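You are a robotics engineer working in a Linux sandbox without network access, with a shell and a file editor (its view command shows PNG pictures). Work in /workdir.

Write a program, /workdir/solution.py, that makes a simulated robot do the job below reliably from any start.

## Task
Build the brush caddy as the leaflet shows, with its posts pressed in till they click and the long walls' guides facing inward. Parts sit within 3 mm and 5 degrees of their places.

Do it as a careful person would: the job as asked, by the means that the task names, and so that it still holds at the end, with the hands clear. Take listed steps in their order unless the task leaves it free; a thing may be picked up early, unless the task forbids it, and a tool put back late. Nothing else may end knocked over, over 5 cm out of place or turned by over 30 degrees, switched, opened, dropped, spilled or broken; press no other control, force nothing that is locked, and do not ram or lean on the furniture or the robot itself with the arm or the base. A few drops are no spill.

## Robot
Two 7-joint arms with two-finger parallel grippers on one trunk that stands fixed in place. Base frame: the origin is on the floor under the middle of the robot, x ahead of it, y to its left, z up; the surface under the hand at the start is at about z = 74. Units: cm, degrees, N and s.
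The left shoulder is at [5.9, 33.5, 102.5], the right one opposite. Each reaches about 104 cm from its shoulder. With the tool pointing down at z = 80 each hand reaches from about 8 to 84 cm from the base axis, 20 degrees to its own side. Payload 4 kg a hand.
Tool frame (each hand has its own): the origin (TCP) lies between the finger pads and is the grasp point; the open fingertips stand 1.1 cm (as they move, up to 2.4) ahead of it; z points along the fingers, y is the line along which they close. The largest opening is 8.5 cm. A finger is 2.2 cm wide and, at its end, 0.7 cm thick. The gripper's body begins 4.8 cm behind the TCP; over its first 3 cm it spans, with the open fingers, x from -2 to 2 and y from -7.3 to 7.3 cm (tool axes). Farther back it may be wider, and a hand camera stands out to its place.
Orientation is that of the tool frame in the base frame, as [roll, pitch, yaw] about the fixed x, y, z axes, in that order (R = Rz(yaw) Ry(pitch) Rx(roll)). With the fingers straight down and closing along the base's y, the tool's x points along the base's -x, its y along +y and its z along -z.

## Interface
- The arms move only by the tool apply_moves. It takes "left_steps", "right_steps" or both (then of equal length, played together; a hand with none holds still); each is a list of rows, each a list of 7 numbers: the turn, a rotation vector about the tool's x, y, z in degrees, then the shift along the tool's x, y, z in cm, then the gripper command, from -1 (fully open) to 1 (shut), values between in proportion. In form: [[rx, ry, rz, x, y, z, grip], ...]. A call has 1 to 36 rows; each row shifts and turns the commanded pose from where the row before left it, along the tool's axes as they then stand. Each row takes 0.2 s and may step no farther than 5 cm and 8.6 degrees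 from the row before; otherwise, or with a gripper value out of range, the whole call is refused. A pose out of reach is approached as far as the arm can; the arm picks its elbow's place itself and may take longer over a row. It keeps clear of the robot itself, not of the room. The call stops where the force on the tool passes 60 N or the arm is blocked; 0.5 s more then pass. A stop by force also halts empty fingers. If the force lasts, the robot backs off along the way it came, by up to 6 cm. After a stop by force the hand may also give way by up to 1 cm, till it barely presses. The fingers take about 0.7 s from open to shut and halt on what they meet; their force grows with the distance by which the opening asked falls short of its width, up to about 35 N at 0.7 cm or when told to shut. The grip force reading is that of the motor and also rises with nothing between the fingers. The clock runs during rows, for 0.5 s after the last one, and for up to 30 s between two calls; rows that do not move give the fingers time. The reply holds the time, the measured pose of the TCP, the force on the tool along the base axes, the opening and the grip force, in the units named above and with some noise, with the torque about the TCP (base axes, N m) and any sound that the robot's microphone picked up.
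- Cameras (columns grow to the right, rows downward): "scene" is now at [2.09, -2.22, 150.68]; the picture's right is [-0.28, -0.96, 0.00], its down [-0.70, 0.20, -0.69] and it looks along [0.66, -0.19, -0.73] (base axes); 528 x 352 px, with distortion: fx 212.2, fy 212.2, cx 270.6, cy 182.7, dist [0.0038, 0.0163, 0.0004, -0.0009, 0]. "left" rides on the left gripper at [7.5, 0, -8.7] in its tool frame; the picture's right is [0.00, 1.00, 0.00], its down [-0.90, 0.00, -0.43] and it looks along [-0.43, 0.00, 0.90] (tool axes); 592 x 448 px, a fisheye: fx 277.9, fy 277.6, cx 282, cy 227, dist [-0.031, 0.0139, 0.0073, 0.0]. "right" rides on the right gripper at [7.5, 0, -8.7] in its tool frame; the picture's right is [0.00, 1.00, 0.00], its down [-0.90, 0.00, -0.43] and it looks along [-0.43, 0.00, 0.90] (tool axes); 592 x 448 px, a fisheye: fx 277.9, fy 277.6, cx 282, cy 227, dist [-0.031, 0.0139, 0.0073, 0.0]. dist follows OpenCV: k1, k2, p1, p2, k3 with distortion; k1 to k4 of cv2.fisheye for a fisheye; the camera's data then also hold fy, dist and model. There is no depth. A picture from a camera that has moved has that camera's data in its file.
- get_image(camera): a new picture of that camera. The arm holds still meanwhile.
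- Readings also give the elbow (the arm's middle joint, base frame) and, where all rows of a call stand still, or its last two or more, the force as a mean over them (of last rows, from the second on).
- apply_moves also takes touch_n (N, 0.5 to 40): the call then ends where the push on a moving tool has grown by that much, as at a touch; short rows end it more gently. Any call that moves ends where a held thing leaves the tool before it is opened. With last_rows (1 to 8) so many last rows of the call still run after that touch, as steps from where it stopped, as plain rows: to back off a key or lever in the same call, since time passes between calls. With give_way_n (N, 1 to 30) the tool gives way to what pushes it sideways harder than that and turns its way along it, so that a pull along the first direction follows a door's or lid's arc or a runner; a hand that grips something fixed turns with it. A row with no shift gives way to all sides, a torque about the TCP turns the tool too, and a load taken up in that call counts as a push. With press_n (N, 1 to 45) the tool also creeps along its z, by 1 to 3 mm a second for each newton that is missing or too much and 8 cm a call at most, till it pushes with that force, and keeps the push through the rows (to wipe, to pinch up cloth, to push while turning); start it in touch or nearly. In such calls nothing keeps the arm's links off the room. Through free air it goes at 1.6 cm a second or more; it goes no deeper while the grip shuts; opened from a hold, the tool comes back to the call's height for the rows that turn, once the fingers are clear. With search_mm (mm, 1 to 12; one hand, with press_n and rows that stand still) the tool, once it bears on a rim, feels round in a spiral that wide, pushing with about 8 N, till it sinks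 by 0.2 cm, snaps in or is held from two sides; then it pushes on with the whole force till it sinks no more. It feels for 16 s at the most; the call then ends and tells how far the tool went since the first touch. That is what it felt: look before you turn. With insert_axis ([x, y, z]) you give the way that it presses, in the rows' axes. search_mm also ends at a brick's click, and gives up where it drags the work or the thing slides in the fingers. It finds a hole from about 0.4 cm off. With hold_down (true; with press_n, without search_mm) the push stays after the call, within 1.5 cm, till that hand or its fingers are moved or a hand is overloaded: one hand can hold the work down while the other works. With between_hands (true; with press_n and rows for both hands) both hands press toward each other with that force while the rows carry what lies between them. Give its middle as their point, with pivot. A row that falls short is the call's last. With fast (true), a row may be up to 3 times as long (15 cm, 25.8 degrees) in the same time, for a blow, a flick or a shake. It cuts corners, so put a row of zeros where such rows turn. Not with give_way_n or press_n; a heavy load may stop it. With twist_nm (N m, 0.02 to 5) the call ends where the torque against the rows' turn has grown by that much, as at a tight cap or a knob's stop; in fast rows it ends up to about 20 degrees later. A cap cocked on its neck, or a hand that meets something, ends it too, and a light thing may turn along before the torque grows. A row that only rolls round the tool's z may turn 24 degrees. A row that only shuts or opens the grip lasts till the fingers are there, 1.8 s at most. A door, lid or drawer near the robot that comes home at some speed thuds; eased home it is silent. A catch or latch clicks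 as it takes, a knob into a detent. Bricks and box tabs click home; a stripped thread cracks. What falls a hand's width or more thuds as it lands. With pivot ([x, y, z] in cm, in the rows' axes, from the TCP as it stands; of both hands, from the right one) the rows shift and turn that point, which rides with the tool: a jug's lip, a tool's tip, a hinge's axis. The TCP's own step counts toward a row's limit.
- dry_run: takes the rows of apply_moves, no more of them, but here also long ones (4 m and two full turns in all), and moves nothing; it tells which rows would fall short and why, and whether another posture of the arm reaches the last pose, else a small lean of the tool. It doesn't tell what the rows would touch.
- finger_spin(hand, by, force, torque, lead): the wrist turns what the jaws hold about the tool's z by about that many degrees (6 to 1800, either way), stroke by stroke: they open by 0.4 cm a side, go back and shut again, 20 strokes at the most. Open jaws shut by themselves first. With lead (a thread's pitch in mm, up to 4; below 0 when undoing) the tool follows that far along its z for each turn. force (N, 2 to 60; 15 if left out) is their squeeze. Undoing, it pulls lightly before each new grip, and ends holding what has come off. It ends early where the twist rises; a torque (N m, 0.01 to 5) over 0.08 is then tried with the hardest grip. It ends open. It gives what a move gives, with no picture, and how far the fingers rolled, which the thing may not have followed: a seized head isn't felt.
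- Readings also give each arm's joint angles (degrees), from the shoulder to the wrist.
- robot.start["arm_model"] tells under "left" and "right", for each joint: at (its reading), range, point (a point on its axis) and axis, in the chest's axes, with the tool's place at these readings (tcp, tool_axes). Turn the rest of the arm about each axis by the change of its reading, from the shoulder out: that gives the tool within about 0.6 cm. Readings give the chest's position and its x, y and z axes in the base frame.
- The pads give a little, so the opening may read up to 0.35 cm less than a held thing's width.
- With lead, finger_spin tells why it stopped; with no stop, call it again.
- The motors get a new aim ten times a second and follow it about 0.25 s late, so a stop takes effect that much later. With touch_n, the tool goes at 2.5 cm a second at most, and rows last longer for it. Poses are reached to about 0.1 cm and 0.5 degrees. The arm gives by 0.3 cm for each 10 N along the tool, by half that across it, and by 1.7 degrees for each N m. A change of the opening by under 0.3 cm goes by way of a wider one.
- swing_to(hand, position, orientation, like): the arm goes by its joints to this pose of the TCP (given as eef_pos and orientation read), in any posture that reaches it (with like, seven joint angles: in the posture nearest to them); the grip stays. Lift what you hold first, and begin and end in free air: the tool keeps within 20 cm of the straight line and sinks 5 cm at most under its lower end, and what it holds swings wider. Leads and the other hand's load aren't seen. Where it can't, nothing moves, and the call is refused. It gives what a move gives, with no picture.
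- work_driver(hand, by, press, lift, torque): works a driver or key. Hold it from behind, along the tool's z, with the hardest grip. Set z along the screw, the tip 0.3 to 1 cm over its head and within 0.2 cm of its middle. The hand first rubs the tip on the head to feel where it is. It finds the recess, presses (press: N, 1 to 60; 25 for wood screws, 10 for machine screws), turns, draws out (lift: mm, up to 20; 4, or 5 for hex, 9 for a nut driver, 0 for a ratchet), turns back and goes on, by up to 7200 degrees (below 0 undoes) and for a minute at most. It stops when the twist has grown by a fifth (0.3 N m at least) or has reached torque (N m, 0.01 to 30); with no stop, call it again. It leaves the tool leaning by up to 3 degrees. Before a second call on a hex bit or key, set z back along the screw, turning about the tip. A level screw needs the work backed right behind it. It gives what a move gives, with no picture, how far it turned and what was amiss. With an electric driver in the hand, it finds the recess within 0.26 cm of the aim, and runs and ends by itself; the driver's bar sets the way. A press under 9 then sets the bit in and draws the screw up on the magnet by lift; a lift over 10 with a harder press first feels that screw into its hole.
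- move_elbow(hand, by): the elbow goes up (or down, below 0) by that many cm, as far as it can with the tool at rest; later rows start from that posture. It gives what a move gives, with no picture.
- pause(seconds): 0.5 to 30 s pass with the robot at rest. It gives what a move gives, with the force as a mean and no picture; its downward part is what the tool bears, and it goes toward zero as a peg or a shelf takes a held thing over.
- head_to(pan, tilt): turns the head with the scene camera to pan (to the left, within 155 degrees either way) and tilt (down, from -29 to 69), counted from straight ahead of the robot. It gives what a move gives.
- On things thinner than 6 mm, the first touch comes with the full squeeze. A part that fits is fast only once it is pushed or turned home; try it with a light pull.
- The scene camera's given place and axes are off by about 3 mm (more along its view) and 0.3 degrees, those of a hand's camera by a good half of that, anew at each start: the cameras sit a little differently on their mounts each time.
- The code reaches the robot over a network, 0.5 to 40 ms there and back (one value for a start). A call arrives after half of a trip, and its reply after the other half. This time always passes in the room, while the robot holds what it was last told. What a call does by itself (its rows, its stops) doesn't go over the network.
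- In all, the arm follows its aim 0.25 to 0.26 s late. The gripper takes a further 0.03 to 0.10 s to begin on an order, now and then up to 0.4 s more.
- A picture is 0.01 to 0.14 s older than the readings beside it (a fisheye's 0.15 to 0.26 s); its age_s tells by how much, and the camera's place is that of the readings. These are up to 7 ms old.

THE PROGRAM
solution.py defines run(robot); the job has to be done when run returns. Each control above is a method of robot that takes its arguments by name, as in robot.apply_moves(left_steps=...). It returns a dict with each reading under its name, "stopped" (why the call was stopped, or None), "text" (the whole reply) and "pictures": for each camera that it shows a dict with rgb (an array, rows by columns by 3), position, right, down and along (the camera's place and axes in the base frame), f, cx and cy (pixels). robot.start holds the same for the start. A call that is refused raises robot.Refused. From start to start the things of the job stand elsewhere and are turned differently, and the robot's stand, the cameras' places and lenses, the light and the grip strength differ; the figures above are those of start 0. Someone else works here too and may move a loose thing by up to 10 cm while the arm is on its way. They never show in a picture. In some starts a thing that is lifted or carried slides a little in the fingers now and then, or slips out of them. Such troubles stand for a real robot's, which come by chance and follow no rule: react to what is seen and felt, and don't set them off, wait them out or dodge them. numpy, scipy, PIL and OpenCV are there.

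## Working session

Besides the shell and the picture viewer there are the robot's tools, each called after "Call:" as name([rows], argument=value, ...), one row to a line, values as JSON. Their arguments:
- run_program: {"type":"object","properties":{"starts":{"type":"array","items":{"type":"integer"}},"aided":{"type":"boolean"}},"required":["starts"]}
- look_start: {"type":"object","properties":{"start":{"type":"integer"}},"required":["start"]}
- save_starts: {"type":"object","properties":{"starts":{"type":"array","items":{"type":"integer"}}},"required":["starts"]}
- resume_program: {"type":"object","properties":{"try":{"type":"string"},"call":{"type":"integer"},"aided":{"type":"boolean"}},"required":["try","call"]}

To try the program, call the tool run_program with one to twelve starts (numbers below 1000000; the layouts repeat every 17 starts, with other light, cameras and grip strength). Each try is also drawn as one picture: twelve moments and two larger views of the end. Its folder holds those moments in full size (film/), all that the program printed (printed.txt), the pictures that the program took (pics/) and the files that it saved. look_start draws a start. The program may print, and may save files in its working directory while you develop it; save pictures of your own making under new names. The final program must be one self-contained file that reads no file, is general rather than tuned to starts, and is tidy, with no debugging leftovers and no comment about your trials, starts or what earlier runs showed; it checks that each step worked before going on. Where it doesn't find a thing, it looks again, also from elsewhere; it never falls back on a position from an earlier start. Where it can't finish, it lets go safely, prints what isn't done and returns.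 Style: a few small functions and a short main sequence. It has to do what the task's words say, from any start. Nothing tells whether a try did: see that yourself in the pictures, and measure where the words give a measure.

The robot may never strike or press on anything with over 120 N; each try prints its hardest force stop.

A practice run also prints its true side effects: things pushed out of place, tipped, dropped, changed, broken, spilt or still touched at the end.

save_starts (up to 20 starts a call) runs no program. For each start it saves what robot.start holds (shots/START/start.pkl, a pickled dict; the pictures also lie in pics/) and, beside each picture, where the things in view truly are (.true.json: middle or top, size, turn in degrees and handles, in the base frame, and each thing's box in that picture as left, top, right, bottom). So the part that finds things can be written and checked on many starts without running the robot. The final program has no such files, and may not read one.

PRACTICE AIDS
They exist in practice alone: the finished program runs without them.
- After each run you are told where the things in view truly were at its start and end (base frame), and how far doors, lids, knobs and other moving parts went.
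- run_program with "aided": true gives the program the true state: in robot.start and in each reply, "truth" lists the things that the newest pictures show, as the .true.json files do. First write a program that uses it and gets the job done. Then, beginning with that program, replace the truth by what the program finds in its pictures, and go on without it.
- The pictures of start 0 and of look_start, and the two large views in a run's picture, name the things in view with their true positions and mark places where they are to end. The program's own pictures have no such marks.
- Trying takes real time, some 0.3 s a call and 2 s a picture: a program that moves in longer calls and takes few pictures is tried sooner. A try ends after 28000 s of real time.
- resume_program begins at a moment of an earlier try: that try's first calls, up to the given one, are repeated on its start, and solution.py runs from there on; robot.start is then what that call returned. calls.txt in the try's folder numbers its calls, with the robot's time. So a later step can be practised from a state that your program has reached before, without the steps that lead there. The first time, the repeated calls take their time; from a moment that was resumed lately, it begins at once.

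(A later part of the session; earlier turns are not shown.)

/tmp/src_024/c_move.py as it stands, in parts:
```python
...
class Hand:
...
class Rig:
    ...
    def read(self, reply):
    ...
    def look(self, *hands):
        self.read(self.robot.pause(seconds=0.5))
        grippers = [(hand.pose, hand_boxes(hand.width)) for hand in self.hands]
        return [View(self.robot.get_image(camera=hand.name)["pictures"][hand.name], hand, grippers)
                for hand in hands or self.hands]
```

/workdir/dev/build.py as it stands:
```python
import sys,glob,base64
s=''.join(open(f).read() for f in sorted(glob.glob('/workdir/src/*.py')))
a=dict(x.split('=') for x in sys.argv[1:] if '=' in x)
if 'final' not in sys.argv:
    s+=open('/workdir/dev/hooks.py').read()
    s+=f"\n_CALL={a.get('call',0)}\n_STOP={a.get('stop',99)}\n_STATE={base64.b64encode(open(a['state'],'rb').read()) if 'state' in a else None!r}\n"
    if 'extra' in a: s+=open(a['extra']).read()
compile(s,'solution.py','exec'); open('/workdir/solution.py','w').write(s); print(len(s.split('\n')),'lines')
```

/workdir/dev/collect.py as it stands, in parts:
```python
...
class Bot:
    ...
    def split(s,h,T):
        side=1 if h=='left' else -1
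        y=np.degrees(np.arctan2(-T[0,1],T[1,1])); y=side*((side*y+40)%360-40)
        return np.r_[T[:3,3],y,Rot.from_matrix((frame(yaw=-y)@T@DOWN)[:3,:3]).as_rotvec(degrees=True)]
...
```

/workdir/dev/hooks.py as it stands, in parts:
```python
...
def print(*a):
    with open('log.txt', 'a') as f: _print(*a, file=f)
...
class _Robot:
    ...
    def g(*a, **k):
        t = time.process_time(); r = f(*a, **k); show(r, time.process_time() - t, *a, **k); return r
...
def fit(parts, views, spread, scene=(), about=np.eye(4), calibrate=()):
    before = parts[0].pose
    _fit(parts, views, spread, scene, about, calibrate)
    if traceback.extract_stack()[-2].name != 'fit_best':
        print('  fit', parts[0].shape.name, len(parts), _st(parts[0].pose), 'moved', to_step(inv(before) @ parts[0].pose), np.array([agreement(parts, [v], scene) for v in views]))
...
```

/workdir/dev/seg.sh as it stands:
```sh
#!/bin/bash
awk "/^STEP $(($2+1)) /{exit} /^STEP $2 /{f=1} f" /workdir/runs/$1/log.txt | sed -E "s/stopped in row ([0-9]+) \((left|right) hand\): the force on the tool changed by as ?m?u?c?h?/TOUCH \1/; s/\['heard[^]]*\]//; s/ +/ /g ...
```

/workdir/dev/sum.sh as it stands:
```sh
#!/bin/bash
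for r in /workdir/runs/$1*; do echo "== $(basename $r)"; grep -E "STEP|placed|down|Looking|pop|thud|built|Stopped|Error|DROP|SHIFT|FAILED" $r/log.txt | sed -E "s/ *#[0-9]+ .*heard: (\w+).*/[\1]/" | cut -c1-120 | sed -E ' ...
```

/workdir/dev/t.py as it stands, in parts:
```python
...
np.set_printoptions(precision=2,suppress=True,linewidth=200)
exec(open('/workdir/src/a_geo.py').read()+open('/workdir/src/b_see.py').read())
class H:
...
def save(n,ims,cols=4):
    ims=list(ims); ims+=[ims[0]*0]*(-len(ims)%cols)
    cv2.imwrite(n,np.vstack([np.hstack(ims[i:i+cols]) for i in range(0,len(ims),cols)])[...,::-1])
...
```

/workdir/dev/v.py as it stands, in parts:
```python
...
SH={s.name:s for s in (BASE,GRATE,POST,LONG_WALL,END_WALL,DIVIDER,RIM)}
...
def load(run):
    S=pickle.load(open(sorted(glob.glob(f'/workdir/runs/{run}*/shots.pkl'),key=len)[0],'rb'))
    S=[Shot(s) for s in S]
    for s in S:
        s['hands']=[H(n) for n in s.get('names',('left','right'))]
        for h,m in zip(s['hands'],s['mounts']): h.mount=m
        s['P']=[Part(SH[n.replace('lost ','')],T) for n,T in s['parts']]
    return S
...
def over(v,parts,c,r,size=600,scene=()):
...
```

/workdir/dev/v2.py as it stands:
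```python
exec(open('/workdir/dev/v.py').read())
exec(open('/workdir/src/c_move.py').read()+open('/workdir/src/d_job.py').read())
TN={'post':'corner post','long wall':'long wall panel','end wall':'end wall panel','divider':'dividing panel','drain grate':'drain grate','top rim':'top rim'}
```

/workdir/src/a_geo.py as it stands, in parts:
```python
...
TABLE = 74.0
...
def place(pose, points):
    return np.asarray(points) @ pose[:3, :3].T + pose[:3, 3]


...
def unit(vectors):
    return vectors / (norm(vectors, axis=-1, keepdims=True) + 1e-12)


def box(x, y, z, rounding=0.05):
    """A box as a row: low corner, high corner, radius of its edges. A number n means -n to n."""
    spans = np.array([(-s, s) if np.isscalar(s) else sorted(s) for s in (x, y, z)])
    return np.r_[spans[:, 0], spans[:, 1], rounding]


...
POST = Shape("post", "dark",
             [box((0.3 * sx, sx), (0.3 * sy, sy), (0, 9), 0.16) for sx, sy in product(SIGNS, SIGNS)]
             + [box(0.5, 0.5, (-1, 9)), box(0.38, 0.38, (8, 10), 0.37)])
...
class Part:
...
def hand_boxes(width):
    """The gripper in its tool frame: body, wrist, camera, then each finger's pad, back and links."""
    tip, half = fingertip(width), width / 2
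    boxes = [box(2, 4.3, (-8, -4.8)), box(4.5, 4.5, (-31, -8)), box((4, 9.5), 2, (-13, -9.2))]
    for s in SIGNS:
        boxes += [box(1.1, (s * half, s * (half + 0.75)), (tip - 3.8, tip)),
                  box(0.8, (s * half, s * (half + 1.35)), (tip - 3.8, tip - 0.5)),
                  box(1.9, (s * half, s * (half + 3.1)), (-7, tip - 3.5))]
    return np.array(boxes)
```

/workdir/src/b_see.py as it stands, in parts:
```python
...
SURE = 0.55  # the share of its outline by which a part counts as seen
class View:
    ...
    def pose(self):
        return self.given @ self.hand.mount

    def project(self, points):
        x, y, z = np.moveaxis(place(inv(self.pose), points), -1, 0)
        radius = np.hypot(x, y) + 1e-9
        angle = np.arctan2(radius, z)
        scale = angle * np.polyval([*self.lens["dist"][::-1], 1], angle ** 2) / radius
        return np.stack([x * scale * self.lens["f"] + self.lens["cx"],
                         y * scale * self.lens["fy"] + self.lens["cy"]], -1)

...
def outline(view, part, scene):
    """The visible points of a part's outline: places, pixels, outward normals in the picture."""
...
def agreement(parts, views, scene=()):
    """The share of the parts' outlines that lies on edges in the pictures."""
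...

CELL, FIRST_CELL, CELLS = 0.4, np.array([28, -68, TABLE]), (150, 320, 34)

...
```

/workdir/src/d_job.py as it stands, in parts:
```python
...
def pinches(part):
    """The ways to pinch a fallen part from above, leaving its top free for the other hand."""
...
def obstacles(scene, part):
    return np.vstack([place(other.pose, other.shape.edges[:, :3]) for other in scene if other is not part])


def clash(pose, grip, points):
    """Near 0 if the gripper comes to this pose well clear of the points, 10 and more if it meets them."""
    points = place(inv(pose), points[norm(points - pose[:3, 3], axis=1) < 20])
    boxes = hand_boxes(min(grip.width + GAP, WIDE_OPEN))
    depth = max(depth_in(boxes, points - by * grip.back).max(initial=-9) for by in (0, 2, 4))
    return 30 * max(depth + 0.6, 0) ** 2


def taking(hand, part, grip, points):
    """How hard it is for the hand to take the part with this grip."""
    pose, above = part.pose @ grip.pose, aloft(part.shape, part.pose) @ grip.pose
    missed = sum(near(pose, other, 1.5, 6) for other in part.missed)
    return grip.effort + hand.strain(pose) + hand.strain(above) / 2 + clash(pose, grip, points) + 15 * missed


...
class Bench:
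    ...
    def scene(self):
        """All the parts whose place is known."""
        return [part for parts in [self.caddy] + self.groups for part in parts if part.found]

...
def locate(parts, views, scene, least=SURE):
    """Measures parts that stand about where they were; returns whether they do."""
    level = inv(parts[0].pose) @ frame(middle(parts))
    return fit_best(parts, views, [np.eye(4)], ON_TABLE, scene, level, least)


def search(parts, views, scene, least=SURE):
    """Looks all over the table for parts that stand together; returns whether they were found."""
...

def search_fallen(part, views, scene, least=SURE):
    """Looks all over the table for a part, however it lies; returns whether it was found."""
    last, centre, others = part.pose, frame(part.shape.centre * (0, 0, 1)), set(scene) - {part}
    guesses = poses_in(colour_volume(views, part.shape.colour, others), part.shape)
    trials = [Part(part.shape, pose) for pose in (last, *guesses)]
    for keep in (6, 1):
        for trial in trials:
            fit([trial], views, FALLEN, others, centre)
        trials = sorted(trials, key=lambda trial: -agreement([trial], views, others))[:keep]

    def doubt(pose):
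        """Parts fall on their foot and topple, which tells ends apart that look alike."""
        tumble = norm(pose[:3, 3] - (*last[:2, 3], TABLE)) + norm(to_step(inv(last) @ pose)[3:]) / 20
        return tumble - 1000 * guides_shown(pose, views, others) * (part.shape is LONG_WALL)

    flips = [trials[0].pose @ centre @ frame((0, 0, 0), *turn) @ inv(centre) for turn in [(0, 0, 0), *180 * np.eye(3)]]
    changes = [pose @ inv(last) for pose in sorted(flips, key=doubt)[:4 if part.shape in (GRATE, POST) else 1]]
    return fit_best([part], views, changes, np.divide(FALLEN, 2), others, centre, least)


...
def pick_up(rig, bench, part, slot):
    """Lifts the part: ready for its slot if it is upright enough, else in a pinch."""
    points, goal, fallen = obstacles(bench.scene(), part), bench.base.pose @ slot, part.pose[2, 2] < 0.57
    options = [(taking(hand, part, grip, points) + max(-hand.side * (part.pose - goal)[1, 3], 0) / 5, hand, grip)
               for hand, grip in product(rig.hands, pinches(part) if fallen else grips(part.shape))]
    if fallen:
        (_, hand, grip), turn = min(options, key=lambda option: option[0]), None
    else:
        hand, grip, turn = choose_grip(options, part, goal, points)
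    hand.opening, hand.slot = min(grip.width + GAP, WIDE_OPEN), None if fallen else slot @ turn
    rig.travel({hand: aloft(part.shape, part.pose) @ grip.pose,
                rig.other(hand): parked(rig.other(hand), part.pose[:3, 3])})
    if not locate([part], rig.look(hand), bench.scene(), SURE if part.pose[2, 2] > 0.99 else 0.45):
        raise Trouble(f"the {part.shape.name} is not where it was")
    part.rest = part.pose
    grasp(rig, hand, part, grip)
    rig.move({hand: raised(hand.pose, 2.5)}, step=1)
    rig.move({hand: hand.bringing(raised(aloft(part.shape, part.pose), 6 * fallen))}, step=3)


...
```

```bash
cd /workdir; sed -i "s/if traceback.extract_stack()\[-2\].name != 'fit_best':/if traceback.extract_stack()[-2].name not in ('fit_best', 'search_fallen'):/" dev/hooks.py; sed -i "s/| grep -vE '^ best/| grep -vE '^ fit (post|drain|long|end|div|top)|^ best/" dev/seg.sh; grep -E "near post|best post.*\[[0-9.]+\] " runs/030_start9/log.txt | tail -n 12 | cut -c1-130; dev/seg.sh 030_start16 4 170 | grep -vE "^ look|search|best post 1 (True|False) .* .*\[.* .*\]" | sed -n '10,75p'
```

```text
  best post 1 True 0.86 [ 75.43 -15.85  75.6   -0.    -0.    -6.11] [0.86] 0.1
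  near post True 0.5 [ 81.74 -25.57  84.84 125.19   5.31  87.99] 73.0
  near post False 0.39 [ 81.74 -25.57  84.84 125.19   5.31  87.99] 104.6
  near post True 0.52 [ 85.44 -31.12  82.65 118.64 -23.51 131.21] 57.6
  near post True 0.55 [ 86.61 -32.2   81.87 107.75 -33.88 155.04] 78.3
  best post 1 False 0.2 [ 86.61 -32.2   81.87 107.75 -33.88 155.04] [0.2] 0.1
  near post True 0.64 [ 88.02 -23.6   80.18  84.13  36.64  -4.46] 51.2
  best post 1 False 0.23 [ 88.02 -23.6   80.18  84.13  36.64  -4.46] [0.23] 0.1
  near post True 0.7 [ 88.65 -33.06  80.35 -93.22  35.85  -0.56] 61.9
  best post 1 False 0.22 [ 88.65 -33.06  80.35 -93.22  35.85  -0.56] [0.22] 0.1
  near post True 0.7 [ 88.24 -32.38  80.66 -91.34  37.21   3.85] 52.6
  best post 1 False 0.14 [ 88.24 -32.38  80.66 -91.34  37.21   3.85] [0.14] 0.0
DROP 23 28
 #328 t826.9 apply [28] r [51.78, 0.97, 100.09] F[1.0, 0.5, -0.9] w3.52 {'heard': 'thud'} 
Looking again, since the post slipped out.
 near post True 0.92 [ 54.95 -7.08 75.03 149.62 -89.52 14.3 ] 69.7
 near post True 0.92 [54.94 -7.08 75.01 90.26 0.55 73.96] 187.4
placed False
 grip right [ 0. 1.63 2.49 180. -89.74 90. ] 2.0 [ 58.03 26.81 51.48 127.55]
 #386 t978.6 apply [3] r [57.47, -7.78, 82.41] F[0.6, 0.8, 3.3] w3.73 
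 #387 t979.6 apply [8]  r [57.53, -7.84, 82.35] F[0.1, -1.4, 1.6] w3.71 TOUCH 2 
 #388 t980.7 apply [1] r [57.48, -7.79, 82.38] F[1.1, 0.5, 0.2] w0.02 
 #389 t981.9 apply [1] r [57.48, -7.81, 82.4] F[-0.9, -0.2, 0.7] w3.69 
 #390 t983.3 apply [4] r [57.24, -7.79, 86.9] F[-0.5, 1.1, 0.0] w3.69 
 #391 t984.6 apply [3] r [57.37, -7.83, 95.12] F[0.3, -0.2, -0.9] w8.53 
Looking again, since the post was not gripped.
 near post True 0.92 [54.94 -7.08 75. 90.29 -0.55 74.01] 93.9
placed False
 grip right [ 0. 1.59 2.83 0. -78.29 -90. ] 2.0 [ 62.67 22.18 66.12 138.89]
 #430 t1073.0 apply [3] r [58.68, -8.15, 82.06] F[-0.5, 0.8, -0.5] w3.71 
 #431 t1074.1 apply [7]  r [58.72, -8.1, 82.03] F[0.3, -0.9, 0.7] w3.71 TOUCH 3 
 #432 t1075.2 apply [1] r [58.73, -7.99, 82.03] F[0.0, 0.0, -0.4] w0.0 
 #433 t1076.3 apply [1] r [58.75, -8.02, 82.04] F[-0.3, -1.6, -0.7] w3.68 
 #434 t1077.8 apply [4] r [59.39, -8.21, 86.36] F[-1.2, 0.7, 0.2] w3.68 
 #435 t1079.1 apply [3] r [60.77, -8.78, 94.24] F[-1.0, 0.2, 0.2] w8.48 
Looking again, since the post was not gripped.
 near post True 0.93 [54.93 -7.08 75.01 90.36 -0.76 74.07] 93.1
placed False
 grip right [ 0. 1.63 2.49 180. 89.64 -90. ] 2.0 [ 57.41 26.24 49.56 -51.5 ]
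 #474 t1172.8 apply [3] r [57.17, -7.77, 82.24] F[0.7, 0.5, 0.2] w3.76 
 #475 t1173.8 apply [7]  r [57.24, -7.7, 82.21] F[-0.2, 0.1, 1.5] w3.7 TOUCH 2 
 #476 t1174.9 apply [1] r [57.24, -7.7, 82.21] F[-0.2, -0.2, -1.0] w0.02 
 #477 t1176.0 apply [1] r [57.26, -7.7, 82.2] F[0.6, -0.7, -0.6] w3.68 
 #478 t1177.4 apply [4] r [57.18, -7.78, 86.77] F[-0.4, 0.2, -0.1] w3.68 
 #479 t1178.5 apply [3] r [57.33, -8.07, 94.62] F[0.5, -1.2, -0.6] w8.47 
Looking again, since the post was not gripped.
 near post True 0.92 [54.94 -7.09 75.01 90.26 -0.69 74.07] 93.7
placed False
 grip right [ 0. 1.59 2.83 0. 78.26 90. ] 2.0 [ 62.53 22.08 65.81 -40.99]
 #518 t1269.6 apply [3] r [58.45, -8.38, 81.94] F[-0.2, 0.3, 0.5] w3.72 
 #519 t1271.2 apply [7]  r [58.48, -8.38, 80.6] F[0.6, -0.1, 0.9] w3.72 TOUCH 5 
 #520 t1272.3 apply [1] r [58.41, -8.26, 80.56] F[0.5, 0.4, -0.7] w0.0 
 #521 t1273.5 apply [1] r [58.43, -8.31, 80.55] F[0.5, -1.2, -1.2] w3.67 
 #522 t1274.9 apply [4] r [59.41, -8.65, 85.14] F[0.9, 0.1, 0.4] w3.67 
 #523 t1276.1 apply [3] r [61.07, -9.17, 92.95] F[-0.2, 0.7, -0.7] w8.52 
Looking again, since the post was not gripped.
 near post True 0.92 [ 54.94 -7.09 75.02 104.47 88.99 88.53] 72.6
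placed False
 grip right [ -1.49 0. 3.16 0. -66.25 0. ] 2.0 [ 67.58 18.7 84.07 144.38]
 #562 t1366.8 apply [3] r [60.11, -8.69, 81.79] F[0.0, 0.5, 0.1] w3.67 
 #563 t1369.0 apply [8]  r [58.97, -8.1, 78.38] F[1.6, -0.1, 0.1] w3.67 
 #564 t1371.2 apply [8]  r [58.5, -8.13, 77.35] F[1.0, -2.2, 1.9] w3.67 
 #565 t1373.3 apply [8]  r [57.92, -7.75, 76.58] F[1.5, -3.3, 4.4] w3.73 
 #566 t1374.5 apply [1] r [57.87, -7.63, 76.68] F[0.5, -2.4, 3.9] w2.04 
 #567 t1376.3 apply [3] r [57.86, -7.64, 78.94] F[0.7, 0.1, -0.2] w2.04 
 #568 t1378.1 apply [6] r [57.84, -7.57, 96.04] F[-0.4, -0.2, -1.0] w2.04 
 best post 21 True 0.81 [ 51.04 -2.52 95.27 22.44 29.53 110.62] [0.84 0.57] 1.3
 grip left [-0. 0. 7.83 0. -0. 0. ] 2.0 [ 59.67 -15.17 73.53 63.64]
 #573 t1391.4 apply [3] l [53.62, 4.85, 106.02] F[0.5, 0.7, -1.4] w3.79 
 #574 t1393.4 apply [7]  l [53.12, 3.08, 103.31] F[0.0, -0.2, 0.5] w3.79 
 #575 t1396.5 apply [9]  l [52.92, 2.49, 102.45] F[0.4, 0.2, 0.0] w3.79 
 #576 t1398.6 apply [8]  l [52.51, 1.92, 101.63] F[0.5, -0.5, -0.7] w3.79 
 #577 t1399.8 apply [1] l [52.52, 1.95, 101.5] F[0.6, -0.4, -0.7] w2.0 
 #578 t1400.7 apply [1] r [52.15, -2.17, 98.58] F[0.5, 0.5, 0.6] w3.73 
 #579 t1402.0 apply [4] r [53.69, -4.66, 102.2] F[0.6, -0.2, 0.7] w3.73 
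 #580 t1403.2 apply [3] r [56.48, -8.73, 108.51] F[-0.4, 0.4, 0.8] w8.54 
 best post 5 True 0.74 [ 50.2 11.54 88.28 0.22 0.17 -81.81] [0.6 0.74] 0.3
 #585 t1412.1 apply [1] l [49.74, 11.98, 96.2] F[-0.3, 0.0, -0.3] w2.0 
```

```bash
cd /workdir; cat > /tmp/x.py <<'E'
exec(open('/workdir/dev/v2.py').read())
S=load('030_start16'); ims=[]; cand=[]
for i,s in enumerate(S):
    for j,n in enumerate(s['names']):
        k=0 if n=='right' else 1
        T,B=s['grippers'][k]; eye=np.array(s['pics'][j]['position']); c=place(T,(0,0,-4)); ray=unit(eye-c)
        if unit(c-eye)@np.array(s['pics'][j]['along'])>0.75 and norm(eye-c)<42: cand.append((abs(ray@T[:3,0]),i,j,k,2*B[3,1]))
cand.sort(reverse=True); print(np.array(cand[:6]))
for a,i,j,k,w in cand[:3]:
    v=S[i]['views'][j]; T,B=S[i]['grippers'][k]
    Y,Z=np.meshgrid(np.linspace(-10,10,500),np.linspace(-14,4,450))
    px=v.project(place(T,np.stack([0*Y,Y,Z],-1).reshape(-1,3))).reshape(450,500,2).astype(np.float32)
    im=cv2.remap((255*(v.lens['rgb']/255.)**.5).astype(np.uint8),px,None,cv2.INTER_CUBIC)
    for b in B: cv2.rectangle(im,(int(25*(b[1]+10)),int(25*(b[2]+14))),(int(25*(b[4]+10)),int(25*(b[5]+14))),(255,0,0),1)
    ims.append(im)
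save('/tmp/x.png',ims,3)
del S
ims=[]
for run,k in (('030_start1',None),('030_start14',None)):
    L=open(f'/workdir/runs/{run}/log.txt').read().split('\n'); i=[n for n,l in enumerate(L) if 'post is not where' in l][0]
    import re; k=int([re.search(r'look (\d+)',l)[1] for l in L[:i] if l.startswith('   look')][-1])
    S=load(run); s=S[k]; v=s['views'][0]; g=[p for p in s['P'] if p.shape is POST and not p.stands][0]
    print(run,k,len(outline(v,g,set(s['P']))[1]),agreement([g],[v],s['P']))
    ims.append(over(v,[g],place(g.pose,POST.centre),10,600,s['P'])); del S
save('/tmp/y.png',ims,2)
E
timeout 300 python3 /tmp/x.py
```

```text
[[ 0.98 42.    0.    1.    2.01]
 [ 0.94 41.    1.    0.    1.99]
 [ 0.94  6.    0.    1.    8.51]
 [ 0.94  5.    0.    1.    4.92]
 [ 0.93 21.    0.    1.    1.98]
 [ 0.93 22.    1.    0.    2.02]]
030_start1 44 60 0.15636134
030_start14 52 0 0.0
```

View /tmp/x.png

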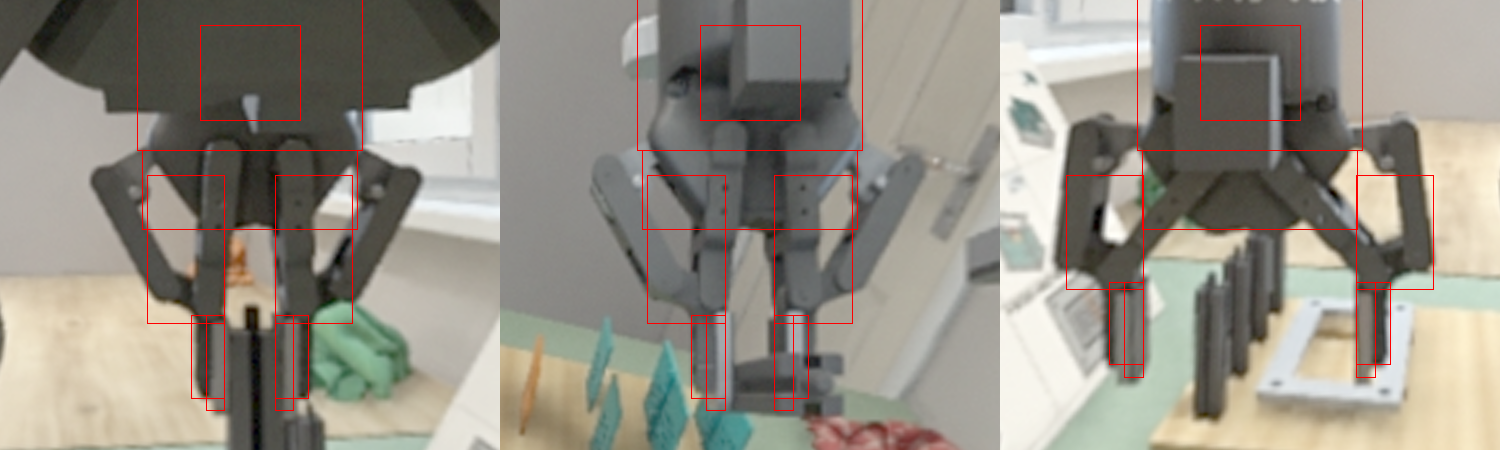

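View /tmp/y.png

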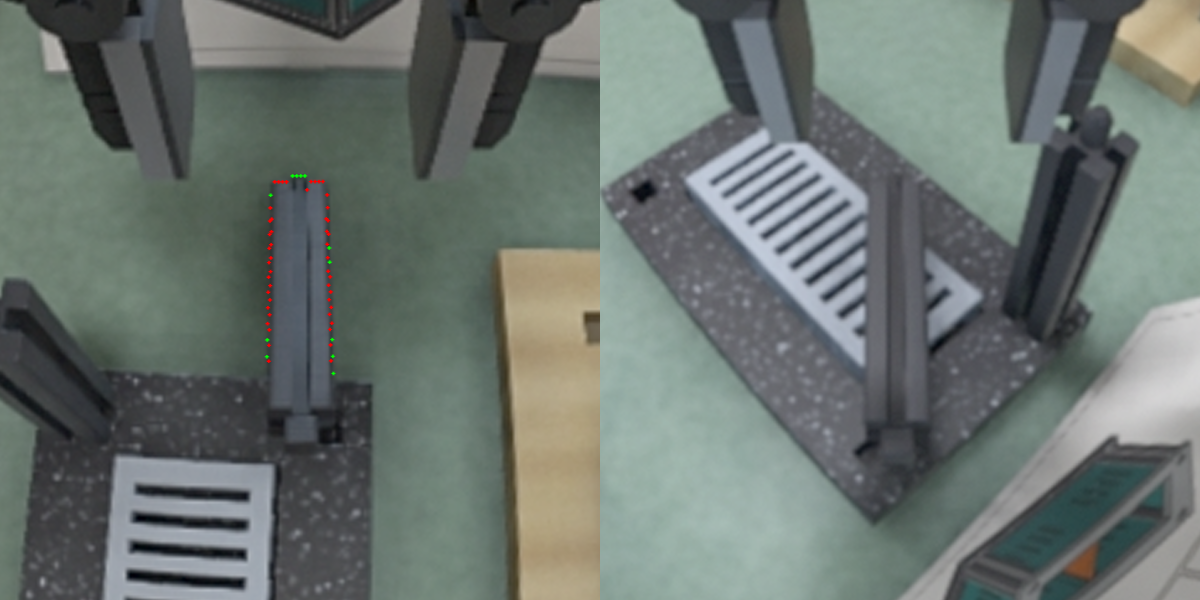

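```bash
cd /workdir && python3 - <<'E'
def sub(f,a,b):
    s=open(f).read(); assert s.count(a)==1,(f,a,s.count(a)); open(f,'w').write(s.replace(a,b))
sub('src/a_geo.py','''                  box(1.9, (s * half, s * (half + 3.1)), (-7, tip - 3.5))]''','''                  box(1.9, (s * half, s * (half + 3.1)), (-7, tip - 3.5)),
                  box(1.4, (s * half, s * (6.1 + 0.28 * half)), (-8.5, -4.5))]''')
sub('src/a_geo.py',"then each finger's pad, back and links.","then each finger's pad, back, links and knuckle.")
sub('src/b_see.py',"np.array([28, -68, TABLE]), (150, 320, 34)","np.array([28, -68, TABLE]), (130, 320, 34)")
sub('src/d_job.py',"def search_fallen(part, views, scene, least=SURE):","def search_fallen(part, views, scene, least=0.6):")
sub('src/d_job.py','''    if not locate([part], rig.look(hand), bench.scene(), SURE if part.pose[2, 2] > 0.99 else 0.45):
        raise''','''    seen = locate([part], rig.look(hand), bench.scene(), SURE if part.pose[2, 2] > 0.99 else 0.45)
    if not seen and not fallen:  # a fallen part has just been measured from all sides
        raise''')
E
cat > /tmp/x.py <<'E'
exec(open('/workdir/dev/v2.py').read())
import re
run='030_start16'
S=pickle.load(open(f'/workdir/runs/{run}/shots.pkl','rb'))
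L=open(f'/workdir/runs/{run}/log.txt').read().split('\n'); i=[n for n,l in enumerate(L) if 'was not gripped' in l][0]
k=int([re.search(r'look (\d+)',l)[1] for l in L[:i] if l.startswith('   look')][-1])
P=[Part(SH[n],T) for n,T in S[k]['parts']]; g=[p for p in P if p.shape is POST and not p.stands][0]
pts=obstacles(P,g); hands=Hand('left',1),Hand('right',-1)
o=sorted([(taking(h,g,gr,pts),clash(g.pose@gr.pose,gr,pts),h.name,np.round((g.pose@gr.pose)[:3,2],2).tolist()) for h in hands for gr in pinches(g)])
for x in o[:6]: print(x)
E
timeout 200 python3 /tmp/x.py
```

```text
(np.float64(62.457496428055286), np.float64(55.92643907287458), 'right', [-0.39, 0.1, -0.91])
(np.float64(64.45747639346585), np.float64(55.92643907287458), 'right', [-0.39, 0.1, -0.91])
(np.float64(65.94732855352396), np.float64(20.637780287787386), 'right', [-0.54, 0.15, -0.83])
(np.float64(67.94730851893452), np.float64(20.637780287787386), 'right', [-0.54, 0.15, -0.83])
(np.float64(81.88540057605796), np.float64(81.43232458243241), 'right', [0.2, -0.07, -0.98])
(np.float64(81.90818212482249), np.float64(81.43232458243241), 'left', [0.2, -0.07, -0.98])
```

```bash
cd /workdir; cat > /tmp/extra.py <<'E'
_DROPS={1:'e',2:'e',6:'e',8:'e',9:'e',10:'e'}
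E
python3 dev/build.py extra=/tmp/extra.py
```

```text
1243 lines
```

Call:
run_program(starts=[1,14,4,12])

```text
start 1: the program ran to its end; ended at 1923 s after 834 calls; force stops 0; side effects: none; picture: runs/031_start1/film.png
truly, at the start (base frame, cm): caddy base middle [48.4, -11.8, 74.8], turned -6.0 degrees; drain grate middle [48.6, -51.3, 75.7], turned 14.0 degrees; long wall panel middle [59.2, 22.0, 78.9], turned -90.0 degrees; end wall panel middle [48.0, 27.8, 78.9], turned -90.0 degrees; long wall panel middle [53.7, 22.0, 78.9], turned -90.0 degrees; end wall panel middle [48.0, 16.2, 78.9], turned -90.0 degrees; dividing panel middle [41.5, 22.0, 78.4], turned -90.0 degrees; top rim middle [48.8, -34.7, 77.0], turned -95.0 degrees; corner post middle [57.8, -26.5, 80.2], turned -95.0 degrees; corner post middle [57.2, -32.5, 80.2], turned -95.0 degrees; corner post middle [56.7, -38.5, 80.2], turned -95.0 degrees; corner post middle [56.1, -44.5, 80.2], turned -95.0 degrees; post block middle [47.0, -34.6, 75.3], turned -95.0 degrees; panel rack middle [49.0, 22.0, 74.9], turned -90.0 degrees; caddy leaflet middle [79.3, -27.8, 87.3], turned -95.0 degrees
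truly, at the end (base frame, cm): caddy base middle [48.5, -12.2, 74.8], turned -3.0 degrees; drain grate middle [48.4, -12.3, 75.5], turned -3.0 degrees; long wall panel middle [48.7, -8.6, 79.9], turned -2.0 degrees; end wall panel middle [46.3, -1.8, 74.2], turned -93.0 degrees; long wall panel middle [48.3, -15.9, 79.9], turned 177.0 degrees; end wall panel middle [55.9, -12.7, 79.9], turned -92.0 degrees; dividing panel middle [41.5, 22.0, 78.4], turned -90.0 degrees; top rim middle [48.8, -34.7, 77.0], turned -95.0 degrees; corner post middle [56.0, -8.7, 80.3], turned -91.0 degrees; corner post middle [55.7, -16.5, 80.3], turned -3.0 degrees; corner post middle [41.3, -8.0, 80.3], turned -94.0 degrees; corner post middle [40.9, -15.8, 80.2], turned -93.0 degrees; post block middle [47.0, -34.6, 75.3], turned -95.0 degrees; panel rack middle [49.0, 22.0, 74.9], turned -90.0 degrees; caddy leaflet middle [79.3, -27.8, 87.3], turned -95.0 degrees

start 14: the program ran to its end; ended at 3014 s after 1316 calls; force stops 0; side effects: none; picture: runs/031_start14/film.png
truly, at the start (base frame, cm): caddy base middle [60.4, -3.9, 74.8], turned 178.0 degrees; drain grate middle [42.5, 4.2, 74.9], turned 167.0 degrees; long wall panel middle [64.2, 32.0, 78.9], turned -90.0 degrees; end wall panel middle [53.0, 37.8, 78.9], turned -90.0 degrees; long wall panel middle [58.7, 32.0, 78.9], turned -90.0 degrees; end wall panel middle [53.0, 26.2, 78.9], turned -90.0 degrees; dividing panel middle [46.5, 32.0, 78.4], turned -90.0 degrees; top rim middle [52.6, -26.2, 77.0], turned -87.0 degrees; corner post middle [60.2, -16.8, 80.2], turned -87.0 degrees; corner post middle [60.6, -22.7, 80.2], turned -87.0 degrees; corner post middle [60.9, -28.7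, 80.2], turned -87.0 degrees; corner post middle [61.2, -34.7, 80.2], turned -87.0 degrees; panel rack middle [54.0, 32.0, 74.9], turned -90.0 degrees; post block middle [50.8, -26.3, 75.3], turned -87.0 degrees; caddy leaflet middle [83.1, -12.8, 87.3], turned -87.0 degrees
truly, at the end (base frame, cm): caddy base middle [58.7, -3.4, 74.8], turned 173.0 degrees; drain grate middle [58.8, -3.4, 75.5], turned -7.0 degrees; long wall panel middle [59.2, 0.3, 79.9], turned -7.0 degrees; end wall panel middle [51.4, -2.5, 79.9], turned -97.0 degrees; long wall panel middle [58.3, -7.0, 79.9], turned 173.0 degrees; end wall panel middle [66.1, -4.3, 79.9], turned 83.0 degrees; dividing panel middle [58.7, -3.4, 80.2], turned 83.0 degrees; top rim middle [58.8, -3.3, 85.0], turned 173.0 degrees; corner post middle [66.6, -0.4, 80.2], turned -8.0 degrees; corner post middle [65.6, -8.1, 80.2], turned -7.0 degrees; corner post middle [51.9, 1.4, 80.2], turned -98.0 degrees; corner post middle [50.9, -6.3, 80.2], turned -97.0 degrees; panel rack middle [54.4, 32.0, 74.9], turned -90.0 degrees; post block middle [50.8, -26.3, 75.3], turned -87.0 degrees

start 4: the program ran to its end; ended at 1878 s after 774 calls; force stops 0; side effects: none; picture: runs/031_start4/film.png
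truly, at the start (base frame, cm): caddy base middle [55.4, 3.0, 74.8], turned 126.0 degrees; drain grate middle [46.9, -33.2, 76.5], turned -179.0 degrees; long wall panel middle [69.2, 32.0, 78.9], turned -90.0 degrees; end wall panel middle [58.0, 37.8, 78.9], turned -90.0 degrees; long wall panel middle [63.7, 32.0, 78.9], turned -90.0 degrees; end wall panel middle [58.0, 26.2, 78.9], turned -90.0 degrees; dividing panel middle [51.5, 32.0, 78.4], turned -90.0 degrees; top rim middle [58.9, -26.6, 77.0], turned -85.0 degrees; corner post middle [66.3, -16.8, 80.2], turned -85.0 degrees; corner post middle [66.8, -22.8, 80.2], turned -85.0 degrees; corner post middle [67.4, -28.8, 80.2], turned -85.0 degrees; corner post middle [68.0, -34.8, 80.2], turned -85.0 degrees; post block middle [57.2, -26.7, 75.3], turned -85.0 degrees; panel rack middle [59.0, 32.0, 74.9], turned -90.0 degrees; caddy leaflet middle [89.4, -16.0, 87.3], turned -93.0 degrees
truly, at the end (base frame, cm): caddy base middle [55.5, 3.1, 74.8], turned 127.0 degrees; drain grate middle [55.5, 3.2, 75.5], turned 128.0 degrees; long wall panel middle [58.4, 5.4, 79.9], turned 127.0 degrees; long wall panel middle [52.6, 1.0, 79.9], turned 127.0 degrees; end wall panel middle [60.0, -2.7, 79.9], turned 37.0 degrees; dividing panel middle [51.6, 32.0, 78.4], turned -90.0 degrees; top rim middle [58.9, -26.6, 77.0], turned -85.0 degrees; corner post middle [63.1, -0.5, 80.2], turned 36.0 degrees; corner post middle [56.9, -5.2, 80.2], turned -143.0 degrees; corner post middle [54.2, 11.3, 80.2], turned 37.0 degrees; corner post middle [48.0, 6.7, 80.2], turned -54.0 degrees; post block middle [57.2, -26.7, 75.3], turned -85.0 degrees; panel rack middle [59.1, 32.0, 74.9], turned -90.0 degrees

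start 12: the program ran to its end; ended at 2110 s after 927 calls; force stops 0; side effects: none; picture: runs/031_start12/film.png
truly, at the start (base frame, cm): caddy base middle [54.0, 4.3, 74.8], turned -105.0 degrees; drain grate middle [64.3, -42.9, 75.7], turned -71.0 degrees; long wall panel middle [61.1, 32.9, 78.9], turned -91.0 degrees; end wall panel middle [50.0, 39.0, 78.9], turned -91.0 degrees; long wall panel middle [55.6, 33.0, 78.9], turned -91.0 degrees; end wall panel middle [49.7, 27.4, 78.9], turned -91.0 degrees; dividing panel middle [43.4, 33.4, 78.4], turned -91.0 degrees; top rim middle [56.9, -23.2, 77.0], turned -97.0 degrees; corner post middle [66.2, -15.3, 80.2], turned -97.0 degrees; corner post middle [65.4, -21.3, 80.2], turned -97.0 degrees; corner post middle [64.6, -27.2, 80.2], turned -97.0 degrees; corner post middle [63.8, -33.2, 80.2], turned -97.0 degrees; panel rack middle [50.9, 33.2, 74.9], turned -91.0 degrees; post block middle [55.1, -23.0, 75.3], turned -97.0 degrees; yellow dishcloth middle [81.1, 16.5, 76.5]; caddy leaflet middle [84.1, -19.3, 87.3], turned -92.0 degrees
truly, at the end (base frame, cm): caddy base middle [58.8, -1.3, 74.8], turned -98.0 degrees; drain grate middle [58.7, -1.3, 75.5], turned -98.0 degrees; long wall panel middle [55.1, -0.7, 79.9], turned 82.0 degrees; end wall panel middle [57.7, -8.5, 79.9], turned -8.0 degrees; long wall panel middle [62.3, -1.8, 79.9], turned -98.0 degrees; end wall panel middle [59.7, 6.1, 79.9], turned -8.0 degrees; dividing panel middle [48.2, 0.6, 74.2], turned -60.0 degrees; top rim middle [56.9, -23.2, 77.0], turned -97.0 degrees; corner post middle [55.9, 6.6, 80.2], turned -98.0 degrees; corner post middle [63.6, 5.5, 80.2], turned -98.0 degrees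; corner post middle [53.9, -8.1, 80.2], turned -8.0 degrees; corner post middle [61.7, -9.1, 80.2], turned -8.0 degrees; post block middle [55.1, -23.0, 75.3], turned -97.0 degrees; panel rack middle [47.4, 18.7, 74.9], turned -60.0 degrees
```

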